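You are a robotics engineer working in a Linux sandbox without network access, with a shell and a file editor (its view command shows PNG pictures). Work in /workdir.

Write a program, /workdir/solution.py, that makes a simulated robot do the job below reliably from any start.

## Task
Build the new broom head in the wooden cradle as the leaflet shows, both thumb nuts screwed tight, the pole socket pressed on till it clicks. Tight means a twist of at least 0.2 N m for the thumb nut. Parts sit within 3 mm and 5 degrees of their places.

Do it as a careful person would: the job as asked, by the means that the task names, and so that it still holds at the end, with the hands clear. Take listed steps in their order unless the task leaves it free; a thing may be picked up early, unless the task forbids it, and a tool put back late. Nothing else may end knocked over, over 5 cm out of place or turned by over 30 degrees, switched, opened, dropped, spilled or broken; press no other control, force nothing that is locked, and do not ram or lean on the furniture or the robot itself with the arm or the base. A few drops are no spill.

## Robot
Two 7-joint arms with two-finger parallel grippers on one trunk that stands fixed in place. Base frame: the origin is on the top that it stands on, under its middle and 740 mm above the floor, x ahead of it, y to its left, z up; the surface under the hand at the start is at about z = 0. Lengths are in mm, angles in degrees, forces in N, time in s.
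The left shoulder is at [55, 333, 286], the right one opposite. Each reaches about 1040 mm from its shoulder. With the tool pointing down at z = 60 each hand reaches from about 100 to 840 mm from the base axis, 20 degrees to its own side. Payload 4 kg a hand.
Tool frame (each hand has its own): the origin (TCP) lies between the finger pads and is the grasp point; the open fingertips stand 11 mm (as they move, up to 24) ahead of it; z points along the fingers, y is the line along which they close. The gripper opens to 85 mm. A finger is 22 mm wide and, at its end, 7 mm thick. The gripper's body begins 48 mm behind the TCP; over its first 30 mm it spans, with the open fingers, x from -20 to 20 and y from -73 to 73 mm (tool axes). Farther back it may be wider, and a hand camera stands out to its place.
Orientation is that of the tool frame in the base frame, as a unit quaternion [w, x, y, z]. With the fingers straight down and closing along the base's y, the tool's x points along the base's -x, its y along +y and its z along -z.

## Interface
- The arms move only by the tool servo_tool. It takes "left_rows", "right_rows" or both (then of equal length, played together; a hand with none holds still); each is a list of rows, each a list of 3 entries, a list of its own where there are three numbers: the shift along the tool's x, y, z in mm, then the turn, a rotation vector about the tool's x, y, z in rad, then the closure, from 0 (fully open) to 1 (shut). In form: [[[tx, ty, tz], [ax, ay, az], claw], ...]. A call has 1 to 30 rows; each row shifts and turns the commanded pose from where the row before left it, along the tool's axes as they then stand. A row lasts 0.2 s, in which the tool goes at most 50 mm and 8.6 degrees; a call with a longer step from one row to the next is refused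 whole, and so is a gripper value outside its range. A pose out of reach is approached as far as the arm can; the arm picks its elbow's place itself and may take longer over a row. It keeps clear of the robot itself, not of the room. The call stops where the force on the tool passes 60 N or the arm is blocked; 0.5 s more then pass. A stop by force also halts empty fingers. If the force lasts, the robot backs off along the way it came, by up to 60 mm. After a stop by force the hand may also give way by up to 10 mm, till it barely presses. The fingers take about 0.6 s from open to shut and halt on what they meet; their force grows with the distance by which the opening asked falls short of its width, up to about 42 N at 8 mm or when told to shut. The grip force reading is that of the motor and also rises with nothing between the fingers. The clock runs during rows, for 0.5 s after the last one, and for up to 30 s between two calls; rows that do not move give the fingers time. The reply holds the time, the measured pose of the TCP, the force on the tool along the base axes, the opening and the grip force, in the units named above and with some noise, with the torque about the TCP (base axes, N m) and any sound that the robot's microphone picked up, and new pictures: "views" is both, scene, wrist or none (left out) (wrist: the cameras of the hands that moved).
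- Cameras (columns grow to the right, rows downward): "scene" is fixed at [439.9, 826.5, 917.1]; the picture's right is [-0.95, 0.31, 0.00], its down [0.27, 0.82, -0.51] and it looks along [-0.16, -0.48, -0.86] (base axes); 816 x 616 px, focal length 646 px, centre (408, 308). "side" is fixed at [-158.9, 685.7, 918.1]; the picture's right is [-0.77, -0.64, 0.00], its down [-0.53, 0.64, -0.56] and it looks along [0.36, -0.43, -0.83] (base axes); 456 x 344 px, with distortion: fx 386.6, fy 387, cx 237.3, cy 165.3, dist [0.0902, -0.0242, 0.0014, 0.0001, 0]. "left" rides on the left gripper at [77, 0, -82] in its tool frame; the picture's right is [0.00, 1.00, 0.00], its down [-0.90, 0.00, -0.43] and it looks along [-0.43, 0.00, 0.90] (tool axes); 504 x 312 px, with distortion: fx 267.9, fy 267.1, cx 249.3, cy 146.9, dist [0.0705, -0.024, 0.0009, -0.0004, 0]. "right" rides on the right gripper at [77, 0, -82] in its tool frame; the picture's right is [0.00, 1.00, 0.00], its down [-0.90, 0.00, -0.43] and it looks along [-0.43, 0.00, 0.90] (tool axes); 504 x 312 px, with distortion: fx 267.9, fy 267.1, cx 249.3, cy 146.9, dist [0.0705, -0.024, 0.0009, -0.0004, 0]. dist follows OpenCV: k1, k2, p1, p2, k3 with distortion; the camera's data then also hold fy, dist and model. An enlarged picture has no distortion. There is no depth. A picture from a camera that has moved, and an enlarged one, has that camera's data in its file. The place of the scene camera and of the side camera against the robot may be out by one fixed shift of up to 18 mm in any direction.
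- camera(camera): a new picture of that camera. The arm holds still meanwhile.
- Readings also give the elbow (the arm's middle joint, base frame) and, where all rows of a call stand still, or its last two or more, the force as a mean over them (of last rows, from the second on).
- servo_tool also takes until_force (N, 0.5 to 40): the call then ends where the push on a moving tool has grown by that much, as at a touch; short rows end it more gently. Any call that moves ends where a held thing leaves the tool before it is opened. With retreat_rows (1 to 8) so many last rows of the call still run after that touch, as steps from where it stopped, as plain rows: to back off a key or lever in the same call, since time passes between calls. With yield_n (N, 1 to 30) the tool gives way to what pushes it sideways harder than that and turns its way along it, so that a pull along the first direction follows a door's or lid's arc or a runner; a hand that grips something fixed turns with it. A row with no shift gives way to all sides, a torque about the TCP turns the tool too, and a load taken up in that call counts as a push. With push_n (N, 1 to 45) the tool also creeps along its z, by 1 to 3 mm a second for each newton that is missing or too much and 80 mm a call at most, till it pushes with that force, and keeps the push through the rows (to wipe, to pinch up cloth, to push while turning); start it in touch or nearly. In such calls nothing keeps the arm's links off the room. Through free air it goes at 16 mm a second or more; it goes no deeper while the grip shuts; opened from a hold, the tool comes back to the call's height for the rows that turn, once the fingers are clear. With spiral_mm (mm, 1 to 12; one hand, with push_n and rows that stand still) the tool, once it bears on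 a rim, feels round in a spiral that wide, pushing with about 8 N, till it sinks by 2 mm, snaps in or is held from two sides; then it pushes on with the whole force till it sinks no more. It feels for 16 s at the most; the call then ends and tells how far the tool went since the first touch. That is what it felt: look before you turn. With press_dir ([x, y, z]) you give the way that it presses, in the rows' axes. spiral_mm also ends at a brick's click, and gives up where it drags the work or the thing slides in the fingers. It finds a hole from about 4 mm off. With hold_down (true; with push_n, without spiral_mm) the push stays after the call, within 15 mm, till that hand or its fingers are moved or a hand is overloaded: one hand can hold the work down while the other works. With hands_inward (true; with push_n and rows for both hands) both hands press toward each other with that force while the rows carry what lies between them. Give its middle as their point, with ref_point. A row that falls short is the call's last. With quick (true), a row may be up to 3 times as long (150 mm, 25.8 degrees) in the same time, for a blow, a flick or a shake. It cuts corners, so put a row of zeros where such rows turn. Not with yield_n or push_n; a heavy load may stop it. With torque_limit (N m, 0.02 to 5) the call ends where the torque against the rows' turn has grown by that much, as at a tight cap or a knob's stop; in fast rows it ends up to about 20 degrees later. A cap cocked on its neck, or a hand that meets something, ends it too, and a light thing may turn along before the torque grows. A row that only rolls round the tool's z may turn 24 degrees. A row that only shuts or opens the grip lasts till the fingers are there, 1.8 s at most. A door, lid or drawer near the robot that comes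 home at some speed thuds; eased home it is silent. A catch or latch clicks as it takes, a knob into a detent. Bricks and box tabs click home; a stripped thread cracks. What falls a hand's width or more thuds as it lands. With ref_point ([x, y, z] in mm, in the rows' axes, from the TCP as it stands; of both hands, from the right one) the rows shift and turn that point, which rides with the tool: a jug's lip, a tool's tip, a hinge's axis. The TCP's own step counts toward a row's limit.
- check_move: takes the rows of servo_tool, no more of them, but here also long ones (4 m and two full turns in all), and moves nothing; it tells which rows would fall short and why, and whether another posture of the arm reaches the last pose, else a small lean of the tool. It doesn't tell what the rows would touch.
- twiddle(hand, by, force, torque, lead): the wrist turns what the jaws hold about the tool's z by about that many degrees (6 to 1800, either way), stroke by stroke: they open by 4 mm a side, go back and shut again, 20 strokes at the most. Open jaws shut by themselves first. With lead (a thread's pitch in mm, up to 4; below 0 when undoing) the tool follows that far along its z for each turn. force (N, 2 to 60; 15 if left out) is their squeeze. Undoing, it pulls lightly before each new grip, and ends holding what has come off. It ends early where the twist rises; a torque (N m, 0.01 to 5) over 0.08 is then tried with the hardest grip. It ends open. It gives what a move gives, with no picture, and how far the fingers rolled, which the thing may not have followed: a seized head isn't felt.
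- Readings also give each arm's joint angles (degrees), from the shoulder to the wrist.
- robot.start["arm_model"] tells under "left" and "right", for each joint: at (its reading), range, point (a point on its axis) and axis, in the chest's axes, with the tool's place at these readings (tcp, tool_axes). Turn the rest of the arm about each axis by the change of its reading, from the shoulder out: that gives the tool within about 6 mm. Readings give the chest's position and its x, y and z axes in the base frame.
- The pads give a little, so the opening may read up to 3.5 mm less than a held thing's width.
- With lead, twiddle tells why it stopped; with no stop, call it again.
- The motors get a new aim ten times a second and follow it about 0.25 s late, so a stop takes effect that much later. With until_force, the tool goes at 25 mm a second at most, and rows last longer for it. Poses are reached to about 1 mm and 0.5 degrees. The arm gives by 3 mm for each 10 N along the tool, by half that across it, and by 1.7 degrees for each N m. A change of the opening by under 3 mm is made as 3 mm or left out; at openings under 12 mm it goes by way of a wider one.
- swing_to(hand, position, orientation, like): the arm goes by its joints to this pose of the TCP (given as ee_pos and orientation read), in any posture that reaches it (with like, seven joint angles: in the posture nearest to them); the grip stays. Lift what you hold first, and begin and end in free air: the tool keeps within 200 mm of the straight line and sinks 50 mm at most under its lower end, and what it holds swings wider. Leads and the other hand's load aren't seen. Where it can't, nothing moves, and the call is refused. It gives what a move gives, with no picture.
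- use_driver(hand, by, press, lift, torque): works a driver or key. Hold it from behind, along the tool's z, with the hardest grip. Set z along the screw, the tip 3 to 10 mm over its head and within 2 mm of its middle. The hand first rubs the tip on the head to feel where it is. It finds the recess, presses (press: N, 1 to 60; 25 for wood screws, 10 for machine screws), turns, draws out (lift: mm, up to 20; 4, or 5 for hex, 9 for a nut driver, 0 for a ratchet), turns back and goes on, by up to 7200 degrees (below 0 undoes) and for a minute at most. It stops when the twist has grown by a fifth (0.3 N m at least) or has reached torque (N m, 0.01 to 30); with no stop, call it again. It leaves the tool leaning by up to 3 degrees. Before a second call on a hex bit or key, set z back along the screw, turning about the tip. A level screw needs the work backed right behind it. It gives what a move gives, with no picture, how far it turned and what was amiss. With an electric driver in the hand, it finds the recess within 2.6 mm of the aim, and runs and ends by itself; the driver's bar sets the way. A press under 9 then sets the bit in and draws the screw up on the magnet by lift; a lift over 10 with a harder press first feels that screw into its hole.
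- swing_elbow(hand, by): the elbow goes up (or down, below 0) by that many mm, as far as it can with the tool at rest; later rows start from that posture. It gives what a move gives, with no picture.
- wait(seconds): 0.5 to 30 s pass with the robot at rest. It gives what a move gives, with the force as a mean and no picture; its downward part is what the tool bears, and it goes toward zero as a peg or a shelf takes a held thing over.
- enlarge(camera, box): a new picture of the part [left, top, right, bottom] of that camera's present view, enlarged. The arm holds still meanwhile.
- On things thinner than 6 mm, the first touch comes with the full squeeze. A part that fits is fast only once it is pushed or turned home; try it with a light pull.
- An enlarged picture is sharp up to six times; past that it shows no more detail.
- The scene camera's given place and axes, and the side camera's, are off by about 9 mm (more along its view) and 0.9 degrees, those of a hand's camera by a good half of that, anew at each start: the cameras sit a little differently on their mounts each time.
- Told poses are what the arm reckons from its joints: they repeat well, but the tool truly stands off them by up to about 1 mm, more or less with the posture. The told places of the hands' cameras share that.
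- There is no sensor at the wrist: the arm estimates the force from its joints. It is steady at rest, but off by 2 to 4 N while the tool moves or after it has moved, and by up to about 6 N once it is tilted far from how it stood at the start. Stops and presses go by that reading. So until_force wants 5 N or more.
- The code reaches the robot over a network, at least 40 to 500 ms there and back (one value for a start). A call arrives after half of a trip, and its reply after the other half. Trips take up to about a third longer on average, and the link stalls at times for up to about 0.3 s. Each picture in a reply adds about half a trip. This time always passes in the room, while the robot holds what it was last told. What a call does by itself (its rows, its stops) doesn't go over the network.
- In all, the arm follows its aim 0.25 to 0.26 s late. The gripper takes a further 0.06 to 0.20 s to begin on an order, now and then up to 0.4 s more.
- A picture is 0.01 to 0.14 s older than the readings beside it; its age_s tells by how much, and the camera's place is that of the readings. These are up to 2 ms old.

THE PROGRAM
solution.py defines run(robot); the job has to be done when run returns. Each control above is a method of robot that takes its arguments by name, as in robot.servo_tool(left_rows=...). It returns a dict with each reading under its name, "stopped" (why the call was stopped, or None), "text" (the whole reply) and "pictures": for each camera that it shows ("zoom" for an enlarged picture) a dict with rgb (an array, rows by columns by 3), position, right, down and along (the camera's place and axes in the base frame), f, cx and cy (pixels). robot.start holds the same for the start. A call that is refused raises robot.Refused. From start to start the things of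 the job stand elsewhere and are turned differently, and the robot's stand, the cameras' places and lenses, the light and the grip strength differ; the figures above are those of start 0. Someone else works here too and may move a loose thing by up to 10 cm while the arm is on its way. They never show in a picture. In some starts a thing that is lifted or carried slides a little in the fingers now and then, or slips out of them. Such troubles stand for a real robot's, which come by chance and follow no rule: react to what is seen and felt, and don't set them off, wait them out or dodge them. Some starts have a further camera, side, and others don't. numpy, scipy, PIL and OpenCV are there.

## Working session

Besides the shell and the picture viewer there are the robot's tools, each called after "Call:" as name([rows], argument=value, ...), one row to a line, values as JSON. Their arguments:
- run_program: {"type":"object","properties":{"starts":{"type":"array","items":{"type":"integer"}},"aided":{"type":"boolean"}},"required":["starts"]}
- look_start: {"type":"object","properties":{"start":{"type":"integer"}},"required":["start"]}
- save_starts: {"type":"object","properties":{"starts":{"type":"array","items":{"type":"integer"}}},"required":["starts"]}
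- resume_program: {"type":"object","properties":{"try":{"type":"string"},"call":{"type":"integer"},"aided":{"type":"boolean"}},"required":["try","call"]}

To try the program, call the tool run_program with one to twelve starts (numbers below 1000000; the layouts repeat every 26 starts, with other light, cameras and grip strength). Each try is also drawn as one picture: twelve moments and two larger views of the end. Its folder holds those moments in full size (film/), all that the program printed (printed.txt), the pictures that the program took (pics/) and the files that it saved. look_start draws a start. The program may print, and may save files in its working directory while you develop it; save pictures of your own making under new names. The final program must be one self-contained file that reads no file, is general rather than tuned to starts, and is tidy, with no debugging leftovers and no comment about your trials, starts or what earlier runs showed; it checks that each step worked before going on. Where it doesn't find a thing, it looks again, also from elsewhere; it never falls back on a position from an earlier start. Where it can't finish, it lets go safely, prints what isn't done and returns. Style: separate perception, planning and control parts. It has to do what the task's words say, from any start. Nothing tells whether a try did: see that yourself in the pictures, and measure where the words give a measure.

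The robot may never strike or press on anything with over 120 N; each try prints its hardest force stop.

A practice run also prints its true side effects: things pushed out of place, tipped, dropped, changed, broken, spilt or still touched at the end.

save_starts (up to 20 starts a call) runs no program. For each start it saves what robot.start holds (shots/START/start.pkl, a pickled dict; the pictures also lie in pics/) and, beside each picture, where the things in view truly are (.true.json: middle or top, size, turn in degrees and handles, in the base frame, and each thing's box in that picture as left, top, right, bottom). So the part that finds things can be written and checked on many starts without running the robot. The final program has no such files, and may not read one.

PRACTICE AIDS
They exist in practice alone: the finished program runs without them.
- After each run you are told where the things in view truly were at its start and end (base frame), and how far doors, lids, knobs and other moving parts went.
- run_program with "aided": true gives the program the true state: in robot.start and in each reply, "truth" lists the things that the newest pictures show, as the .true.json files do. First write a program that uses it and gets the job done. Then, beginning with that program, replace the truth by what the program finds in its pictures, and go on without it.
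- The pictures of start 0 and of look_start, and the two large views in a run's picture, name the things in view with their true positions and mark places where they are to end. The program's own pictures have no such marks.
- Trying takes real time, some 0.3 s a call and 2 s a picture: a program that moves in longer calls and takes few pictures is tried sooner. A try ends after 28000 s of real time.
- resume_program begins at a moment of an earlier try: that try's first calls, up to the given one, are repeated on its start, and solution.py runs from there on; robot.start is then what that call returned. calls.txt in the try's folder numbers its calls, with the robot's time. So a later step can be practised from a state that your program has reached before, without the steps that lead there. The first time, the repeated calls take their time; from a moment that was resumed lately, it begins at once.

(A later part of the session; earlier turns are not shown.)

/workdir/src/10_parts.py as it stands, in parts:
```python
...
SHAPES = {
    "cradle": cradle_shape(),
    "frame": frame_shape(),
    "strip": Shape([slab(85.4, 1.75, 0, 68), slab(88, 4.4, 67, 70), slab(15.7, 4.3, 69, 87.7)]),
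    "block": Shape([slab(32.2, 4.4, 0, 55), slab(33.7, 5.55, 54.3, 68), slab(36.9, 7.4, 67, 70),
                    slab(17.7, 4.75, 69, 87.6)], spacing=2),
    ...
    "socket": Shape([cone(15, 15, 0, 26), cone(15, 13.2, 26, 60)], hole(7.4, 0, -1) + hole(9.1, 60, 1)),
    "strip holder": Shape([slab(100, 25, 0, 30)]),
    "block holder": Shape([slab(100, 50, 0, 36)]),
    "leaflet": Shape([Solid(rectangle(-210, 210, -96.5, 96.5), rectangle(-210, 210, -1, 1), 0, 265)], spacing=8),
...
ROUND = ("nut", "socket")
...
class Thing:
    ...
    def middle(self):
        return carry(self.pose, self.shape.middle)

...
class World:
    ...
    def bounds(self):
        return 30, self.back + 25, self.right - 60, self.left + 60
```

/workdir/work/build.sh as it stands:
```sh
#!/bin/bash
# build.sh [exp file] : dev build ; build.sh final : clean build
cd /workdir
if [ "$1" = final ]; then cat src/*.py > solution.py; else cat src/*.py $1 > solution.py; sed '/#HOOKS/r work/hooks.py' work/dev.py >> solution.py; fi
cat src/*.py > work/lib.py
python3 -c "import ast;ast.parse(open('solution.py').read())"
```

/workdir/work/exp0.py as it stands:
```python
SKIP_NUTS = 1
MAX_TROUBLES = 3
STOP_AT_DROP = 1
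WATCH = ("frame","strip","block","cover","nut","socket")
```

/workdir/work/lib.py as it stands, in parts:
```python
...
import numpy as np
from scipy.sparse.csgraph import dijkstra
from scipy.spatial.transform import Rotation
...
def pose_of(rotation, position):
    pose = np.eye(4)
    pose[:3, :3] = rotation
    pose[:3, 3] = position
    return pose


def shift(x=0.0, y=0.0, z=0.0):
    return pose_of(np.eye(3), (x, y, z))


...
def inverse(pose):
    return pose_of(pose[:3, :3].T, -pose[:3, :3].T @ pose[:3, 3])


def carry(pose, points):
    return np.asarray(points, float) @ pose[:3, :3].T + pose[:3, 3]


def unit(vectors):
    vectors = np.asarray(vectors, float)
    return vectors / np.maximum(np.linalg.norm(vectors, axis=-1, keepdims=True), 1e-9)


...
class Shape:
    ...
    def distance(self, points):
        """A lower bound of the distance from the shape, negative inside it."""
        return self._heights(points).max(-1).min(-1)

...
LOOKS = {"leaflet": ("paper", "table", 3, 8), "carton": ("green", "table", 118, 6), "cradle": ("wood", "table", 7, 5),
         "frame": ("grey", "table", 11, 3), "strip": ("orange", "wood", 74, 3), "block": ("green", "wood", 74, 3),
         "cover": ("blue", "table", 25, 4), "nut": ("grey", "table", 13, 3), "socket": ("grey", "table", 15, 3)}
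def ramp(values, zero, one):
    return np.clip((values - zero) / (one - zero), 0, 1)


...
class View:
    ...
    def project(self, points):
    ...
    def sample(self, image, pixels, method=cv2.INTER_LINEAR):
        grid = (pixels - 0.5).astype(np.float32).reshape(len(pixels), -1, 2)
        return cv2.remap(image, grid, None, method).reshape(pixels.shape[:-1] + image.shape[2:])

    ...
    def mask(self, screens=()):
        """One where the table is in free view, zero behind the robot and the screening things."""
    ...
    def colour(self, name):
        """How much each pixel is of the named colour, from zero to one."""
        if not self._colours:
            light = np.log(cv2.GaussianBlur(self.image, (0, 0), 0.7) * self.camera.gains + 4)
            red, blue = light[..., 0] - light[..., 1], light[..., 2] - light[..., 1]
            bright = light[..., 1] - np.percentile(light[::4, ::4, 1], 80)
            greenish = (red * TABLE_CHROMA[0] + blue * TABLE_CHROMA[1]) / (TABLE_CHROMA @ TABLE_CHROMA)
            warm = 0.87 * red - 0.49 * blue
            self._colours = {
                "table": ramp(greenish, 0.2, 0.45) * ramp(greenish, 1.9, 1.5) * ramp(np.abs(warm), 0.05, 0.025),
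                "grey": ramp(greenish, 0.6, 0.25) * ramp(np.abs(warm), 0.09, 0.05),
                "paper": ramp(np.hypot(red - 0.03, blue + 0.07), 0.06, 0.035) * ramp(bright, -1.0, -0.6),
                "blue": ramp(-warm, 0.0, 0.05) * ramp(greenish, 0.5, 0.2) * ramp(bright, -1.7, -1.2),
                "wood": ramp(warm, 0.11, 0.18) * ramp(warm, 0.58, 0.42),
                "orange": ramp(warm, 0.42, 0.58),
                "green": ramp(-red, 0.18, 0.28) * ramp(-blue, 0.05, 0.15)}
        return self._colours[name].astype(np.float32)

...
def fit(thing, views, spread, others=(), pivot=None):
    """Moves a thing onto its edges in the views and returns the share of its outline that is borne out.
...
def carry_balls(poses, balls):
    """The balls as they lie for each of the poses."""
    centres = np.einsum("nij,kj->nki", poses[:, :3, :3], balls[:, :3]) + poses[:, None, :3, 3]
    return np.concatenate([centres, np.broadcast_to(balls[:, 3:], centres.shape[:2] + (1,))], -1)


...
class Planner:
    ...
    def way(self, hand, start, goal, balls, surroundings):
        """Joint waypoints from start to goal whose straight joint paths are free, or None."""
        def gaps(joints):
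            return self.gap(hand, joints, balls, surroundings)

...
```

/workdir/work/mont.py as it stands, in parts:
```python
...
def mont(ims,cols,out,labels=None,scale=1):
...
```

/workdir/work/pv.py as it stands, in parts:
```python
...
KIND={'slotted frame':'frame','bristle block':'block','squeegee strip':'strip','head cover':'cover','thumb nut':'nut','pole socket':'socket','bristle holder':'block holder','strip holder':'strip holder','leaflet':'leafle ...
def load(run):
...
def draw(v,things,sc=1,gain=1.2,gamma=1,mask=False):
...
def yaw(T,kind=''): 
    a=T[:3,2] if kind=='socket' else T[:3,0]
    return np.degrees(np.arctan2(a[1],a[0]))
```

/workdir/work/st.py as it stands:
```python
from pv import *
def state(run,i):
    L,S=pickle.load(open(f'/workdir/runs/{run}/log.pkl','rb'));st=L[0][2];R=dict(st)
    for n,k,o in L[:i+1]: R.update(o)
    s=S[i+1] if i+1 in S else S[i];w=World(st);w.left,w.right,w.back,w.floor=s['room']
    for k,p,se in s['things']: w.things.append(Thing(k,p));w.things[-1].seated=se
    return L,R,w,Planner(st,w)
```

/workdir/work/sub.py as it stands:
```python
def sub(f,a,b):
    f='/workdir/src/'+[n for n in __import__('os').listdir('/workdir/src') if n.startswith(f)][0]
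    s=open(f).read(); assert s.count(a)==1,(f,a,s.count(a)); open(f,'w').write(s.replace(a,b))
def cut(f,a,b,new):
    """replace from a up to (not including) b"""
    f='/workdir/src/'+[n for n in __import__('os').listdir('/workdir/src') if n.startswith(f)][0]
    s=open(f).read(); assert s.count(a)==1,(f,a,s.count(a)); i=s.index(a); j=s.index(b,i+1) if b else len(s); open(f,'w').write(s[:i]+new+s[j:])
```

View /workdir/work/m.png

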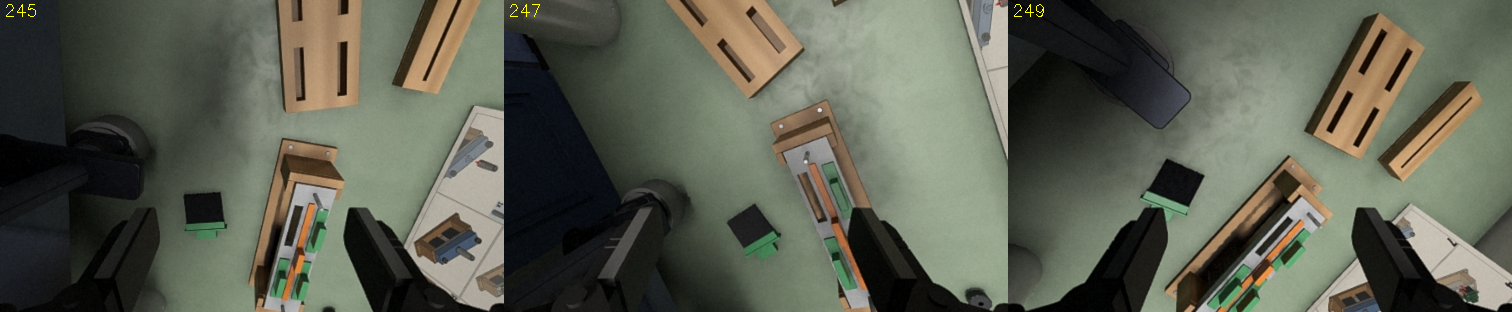

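```bash
cd /workdir; cat > src/25_fallen.py <<'E'
# ---- Seeking a part that may lie anyhow

VOXEL = 4.0
BRISTLE_TOP = 54.0
ALSO_PAINTED = {"green": ("block", "carton"), "orange": ("strip", "cradle", "strip holder", "block holder"),
                "blue": ("cover",), "grey": ("frame", "nut", "socket", "block"),
                "black": ("block", "nut", "strip holder", "block holder")}


class Space:
    """A grid over part of the table, telling where there is colour that the known things do not explain."""

    def __init__(self, views, bounds, known):
        self.views, self.known = views, known
        self.origin = np.array([bounds[0], bounds[2], -1.5 * VOXEL])
        axes = [np.arange(low, high, VOXEL) for low, high in zip(self.origin, (bounds[1], bounds[3], 190))]
        self.grid = np.stack(np.meshgrid(*axes, indexing="ij"), -1).astype(np.float32)
        self.gaps = {}
        for thing in known:
            local = carry(inverse(thing.pose), self.grid)
            near = np.maximum(thing.shape.low - local, local - thing.shape.high).max(-1) < 2 * VOXEL
            gap = self.gaps.setdefault(thing.kind, np.full(near.shape, np.inf, np.float32))
            gap[near] = np.minimum(gap[near], thing.shape.distance(local[near]))
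        self.gap = np.minimum.reduce([self.grid[..., 2], *self.gaps.values()])
        self.clearance = VOXEL * distance_transform_edt(self.gap > VOXEL / 2)

    def evidence(self, colour):
        """How surely each cell holds something unknown of this colour; below zero inside what is known."""
        points = self.grid.reshape(-1, self.grid.shape[2], 3)
        solid = np.minimum.reduce(list(self.gaps.values())).reshape(points.shape[:2]) < VOXEL / 2
        alike = np.any([(gap < 1.5 * VOXEL) & (kind in ALSO_PAINTED[colour]) for kind, gap in self.gaps.items()], 0)
        alike = alike.reshape(solid.shape)
        screens = [thing for thing in self.known if thing.kind in ("leaflet", "carton")]
        total, weight = 0.2, 0.7
        for view in self.views:
            pixels, depth = view.project(points), np.linalg.norm(points - view.eye, axis=-1)
            side = 1.3 * VOXEL * view.focal[0] / np.median(depth)
            cell = (np.clip(pixels, 0, view.size) // side).astype(int) @ (1, 1000)
            front, front_alike = np.full((2, cell.max() + 1), np.inf)
            np.minimum.at(front, cell[solid], depth[solid])
            np.minimum.at(front_alike, cell[alike], depth[alike])
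            rows = [slice(first, first + 30000) for first in range(0, len(pixels), 30000)]
            seen, free = (np.concatenate([view.sample(image, pixels[part]) for part in rows])
                          for image in (view.colour(colour), view.mask(screens)))
            share = free * (depth < front[cell] + 1.5 * VOXEL) * (1 - seen * (front_alike < front + VOXEL)[cell])
            total, weight = total + share * seen, weight + share
        evidence = ((total / weight) ** 2).reshape(self.gap.shape).astype(np.float32)
        return np.where(self.gap < -1.5, -0.3, evidence - 0.6 * gaussian_filter(evidence, (8, 8, 0)))

    def look_up(self, volume, points):
        index = np.clip(((points - self.origin) / VOXEL).round().astype(int), 0, np.subtract(volume.shape, 1))
        return volume[index[..., 0], index[..., 1], index[..., 2]]


def climb(space, kind, random):
    """Poses in which a part covers its colours best and rests on something, each from a start of its own."""
    shape = SHAPES[kind]
    points = shape.points - 1.5 * unit(shape.first_normals + shape.second_normals)
    points = points[random.permutation(len(points))[:90]] - shape.middle
    dark = (points[:, 2] + shape.middle[2] < BRISTLE_TOP) & (kind == "block")
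    layers = [(space.evidence(colour), chosen) for colour, chosen in ((LOOKS[kind][0], ~dark), ("black", dark))
              if chosen.any()]
    radius = np.linalg.norm(points, axis=1).max()

    def rate(spins, middles, volumes):
        placed = np.einsum("nij,kj->nki", spins.as_matrix(), points) + middles[:, None]
        shares = [space.look_up(volume, placed[:, chosen]).mean(1) for volume, (_, chosen) in zip(volumes, layers)]
        return np.mean(shares, 0) - 0.02 * space.look_up(space.clearance, placed).min(1)

    liking = np.maximum(gaussian_filter(layers[0][0], 1), 0).ravel().astype(float) ** 6 + 1e-30
    spins = Rotation.random(20000, random_state=random)
    middles = (space.grid.reshape(-1, 3)[random.choice(len(liking), len(spins), p=liking / liking.sum())]
               - spins.apply(random.choice(points[~dark], len(spins))))
    for blur, count, step in ((2.0, 600, 10), (1.2, 300, 5), (0.6, 200, 2.5)):
        volumes = [gaussian_filter(volume, blur) for volume, _ in layers]
        scores = rate(spins, middles, volumes)
        kept = spread_out(middles, scores, radius, count // 4)[:count]
        spins, middles, scores = spins[kept].as_quat(), middles[kept], scores[kept]
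        for _ in range(70):
            size = step * random.uniform(0.2, 1, (len(kept), 1))
            tried = Rotation.from_rotvec(size / radius * random.normal(size=middles.shape)) * Rotation.from_quat(spins)
            moved = middles + 0.6 * size * random.normal(size=middles.shape)
            rated = rate(tried, moved, volumes)
            better = rated > scores
            spins[better], middles[better], scores[better] = tried.as_quat()[better], moved[better], rated[better]
        spins = Rotation.from_quat(spins)
    return [(scores[i], pose_of(spins[i].as_matrix(), middles[i]) @ shift(*-shape.middle))
            for i in np.argsort(-scores)]


def spread_out(places, scores, radius, most):
    """Indices by falling score, with no more than a number of them from any one spot."""
    kept, spots = [], {}
    for index in np.argsort(-scores):
        spot = tuple(places[index, :2] // (2 * radius))
        spots[spot] = spots.get(spot, 0) + 1
        if spots[spot] <= most:
            kept.append(index)
    return kept


def alike(first, second):
    """Whether two poses of a part are much the same, as far as its symmetry lets one tell."""
    axes = np.abs((first.pose[:3, 0] * second.pose[:3, 0]).sum()), first.pose[:3, 2] @ second.pose[:3, 2]
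    return (np.linalg.norm(first.middle - second.middle) < 7 and axes[1] > 0.975
            and (first.kind in ROUND or axes[0] > 0.975))


def find_anyhow(kind, views, bounds, known):
    """Guesses of where and how a part lies within the bounds, the likeliest first."""
    guesses = []
    for share, pose in climb(Space(views, bounds, known), kind, np.random.default_rng(len(views))):
        guess = Thing(kind, pose)
        guess.score = share
        near = [other for other in guesses if np.linalg.norm(other.middle - guess.middle) < 40]
        if share > 0.05 and len(guesses) < 24 and len(near) < 10 and not any(alike(guess, other) for other in near):
            guesses.append(guess)
    for guess in guesses:
        guess.score = np.sqrt(guess.score) * fit(guess, views, loosely(kind, 4), known)
    return sorted(guesses, key=lambda guess: -guess.score)


def loosely(kind, reach):
    """The spread for fitting a part whose points may be off by some mm in any way."""
    size = SHAPES[kind].high - SHAPES[kind].low
    return [reach] * 3 + [np.degrees(2 * reach / np.linalg.norm(size))] * 3


E
cd work; python3 - <<'E'
from sub import *
sub('00','from scipy.sparse.csgraph','from scipy.ndimage import distance_transform_edt, gaussian_filter\nfrom scipy.sparse.csgraph')
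sub('20','''                "wood": ramp(''','''                "black": ramp(bright, -0.9, -1.3) * ramp(greenish, 0.7, 0.4) * ramp(np.abs(warm), 0.2, 0.12),
                "wood": ramp(''')
E
./build.sh work/exp0.py; cat > tf.py <<'E'
"""offline test of the finder: tf.py RUN first last kind"""
from st import *
run,a,b,kind=sys.argv[1],int(sys.argv[2]),int(sys.argv[3]),sys.argv[4]
L,views,_=load(run);vs=[v for v in views if a<=v.i<=b and not v.zoom]
things=vs[0].things
lost=[t for t in things if t.kind==kind and not t.seated and t.middle[2]>70]
known=[t for t in things if t not in lost]
c=np.mean([v.eye for v in vs],0)
for x in {(tuple(x['centre']),x['yaw'],x['tilt']) for v in vs for x in v.truth if KIND.get(x['name'])==kind}: print('true',x)
t0=time.time();G=find_anyhow(kind,vs,(30,560,c[1]-300,c[1]+300),known);print(time.time()-t0)
for g in G[:10]: print(round(g.score,2),g.middle,'yaw %.0f tilt %.0f'%(yaw(g.pose,kind),np.degrees(np.arccos(g.pose[2,2]))))
mont([draw(v,[G[0]],2) for v in vs[:3]],3,'/workdir/work/m.png',None,.6)
E
python3 tf.py 016_start7 241 260 block
```

```text
true ((152.0, -105.0, 6.0), 14.0, 87)
true ((284.0, -136.0, 64.0), -90.0, 0)
true ((318.0, -43.0, 64.0), -90.0, 0)
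true ((318.0, -135.0, 64.0), -90.0, 0)
3.4160919189453125
0.34 [ 149.64 -102.     13.12] yaw 17 tilt 103
0.33 [ 151.81 -102.14   11.73] yaw 14 tilt 106
0.3 [ 148.26 -101.09   26.67] yaw -157 tilt 79
0.26 [ 143.53 -102.98   14.81] yaw 21 tilt 103
0.26 [ 160.04 -101.48   19.34] yaw -176 tilt 103
0.25 [ 157.99 -100.96   12.11] yaw -158 tilt 87
0.2 [157.14 -93.56  29.79] yaw -115 tilt 77
0.19 [154.82 -92.64  33.14] yaw -116 tilt 75
0.18 [154.99 -96.46  40.25] yaw -71 tilt 80
0.16 [ 157.61 -107.97   29.02] yaw 48 tilt 79
```

```bash
cd /workdir; ls src; wc -l src/*; cat work/exp0.py; sed -n '/Single things/,$p' src/50_scout.py
```

```text
00_geometry.py
10_parts.py
20_perception.py
25_fallen.py
30_planning.py
35_grasps.py
40_control.py
50_scout.py
60_job.py
  192 src/00_geometry.py
  142 src/10_parts.py
  376 src/20_perception.py
  128 src/25_fallen.py
  253 src/30_planning.py
  162 src/35_grasps.py
  166 src/40_control.py
  179 src/50_scout.py
  272 src/60_job.py
 1870 total
SKIP_NUTS = 1
MAX_TROUBLES = 3
STOP_AT_DROP = 1
WATCH = ("frame","strip","block","cover","nut","socket")
    # ---- Single things

    def _adopt(self, thing, seen):
        thing.score = seen.score
        if seen.score > LEAST_SUPPORT:
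            thing.pose = seen.pose
        return seen.score > LEAST_SUPPORT

    def inspect(self, hand, thing):
        """Refines the place of a thing in front of the hand; False where it is not seen there."""
        close = self.zoom(hand, self.view(hand), thing.corners, 12)
        spread = [6, 6, 0, 0, 0, 0 if thing.kind in ROUND and abs(thing.pose[2, 2]) > 0.9 else 5]
        return self._adopt(thing, refine(thing, [close], spread, self.world.besides(thing)))

    def line_up(self, hand, base):
        """Refines the place of the part under the hand."""
        self._adopt(base, refine(base, [self.view(hand)], [3, 3, 0, 0, 0, 1], self.world.besides(base)))

    def look_round(self, hand, point, distance, lean, count, thing=None):
        """Yields up to count views of a point from well apart, the easiest first; the thing must show in them."""
        self.rig.park(other_hand(hand))
        other = self.rig.arms[other_hand(hand)]
        robot = np.r_[MAST_BALLS, self.rig.planner.body(other.hand, other.joints, other.width)]
        eyes = {heading: point + distance * (turn("z", heading) @ turn("y", lean))[:3, 2]
                for heading in range(0, 360, 20)}
        if thing:
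            shares = {heading: in_sight(thing, eye, self.world.besides(thing), robot) for heading, eye in eyes.items()}
            eyes = {heading: eye for heading, eye in eyes.items() if shares[heading] > 0.5 * max(shares.values())}
        for _ in range(count):
            poses = [camera_pose(eye, point, heading + roll) for heading, eye in eyes.items()
                     for roll in (0, 45, -45, 90, -90, 180)]
            for view in self.view_from(hand, poses, least_gap=22):
                side = unit((view.eye - point)[:2])
                eyes = {heading: eye for heading, eye in eyes.items() if unit((eye - point)[:2]) @ side < 0.3}
                yield view

    def side_views(self, hand, thing, distance, margin):
        """Enlarged views of a thing from two sides."""
        return [self.zoom(hand, whole, thing.corners, margin)
                for whole in self.look_round(hand, thing.middle, distance, 50, 2, thing)]

    def examine(self, hand, thing):
        """Measures the whole pose of a thing from two sides; False where it is not seen there."""
        views, spread = self.side_views(hand, thing, 280, 16), [4, 4, 14, 3, 3, 0 if thing.kind in ROUND else 2]
        return self._adopt(thing, refine(thing, views, spread, self.world.besides(thing)))

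    def tell_ends(self, hand, thing):
        """Finds out which way round a lying socket is."""
        views, others = self.side_views(hand, thing, 280, 12), self.world.besides(thing)
        turned = Thing(thing.kind, shift(*thing.middle) @ turn("z", 180) @ shift(*-thing.middle) @ thing.pose)
        return self._adopt(thing, max((refine(guess, views, [6, 6, 1, 0, 0, 6], others) for guess in (thing, turned)),
                                      key=lambda guess: guess.score))

    def watch(self, hand, thing, base):
        """Lets the other hand measure where a held thing is against the part under it."""
        views = self.side_views(other_hand(hand), thing, 360, 30)
        self.rig.park(other_hand(hand))
        pads = self.rig.arms[hand].measured @ shift(z=12)
        seen_base = refine(base, views, [3, 3, 1, 0, 0, 1], self.world.besides(base, thing))
        seen = refine(thing, views, [10, 2, 12, 0, 8, 0], self.world.besides(thing), pads)
        if seen_base.score > LEAST_SUPPORT:
            seen.pose = base.pose @ inverse(seen_base.pose) @ seen.pose
        return self._adopt(thing, seen)

    def search(self, hand, point):
        """Looks again round a point, and over the whole table if a loose thing is still missing then."""
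        world = self.world
        views = list(self.look_round(hand, np.r_[point[:2], 0], 430, 20, 3))
        for thing in [thing for kind in SEATS for thing in world.loose(kind)]:
            if np.linalg.norm(thing.middle[:2] - point[:2]) < 200:
                world.things.remove(thing)
        x0, x1, y0, y1 = world.bounds
        bounds = max(x0, point[0] - 260), min(x1, point[0] + 260), max(y0, point[1] - 260), min(y1, point[1] + 260)
        if set(self.take_stock(views, bounds)) & set(SEATS):
            self.take_stock(self.overlook(FIRST_STATIONS + FURTHER_STATIONS, views))
```

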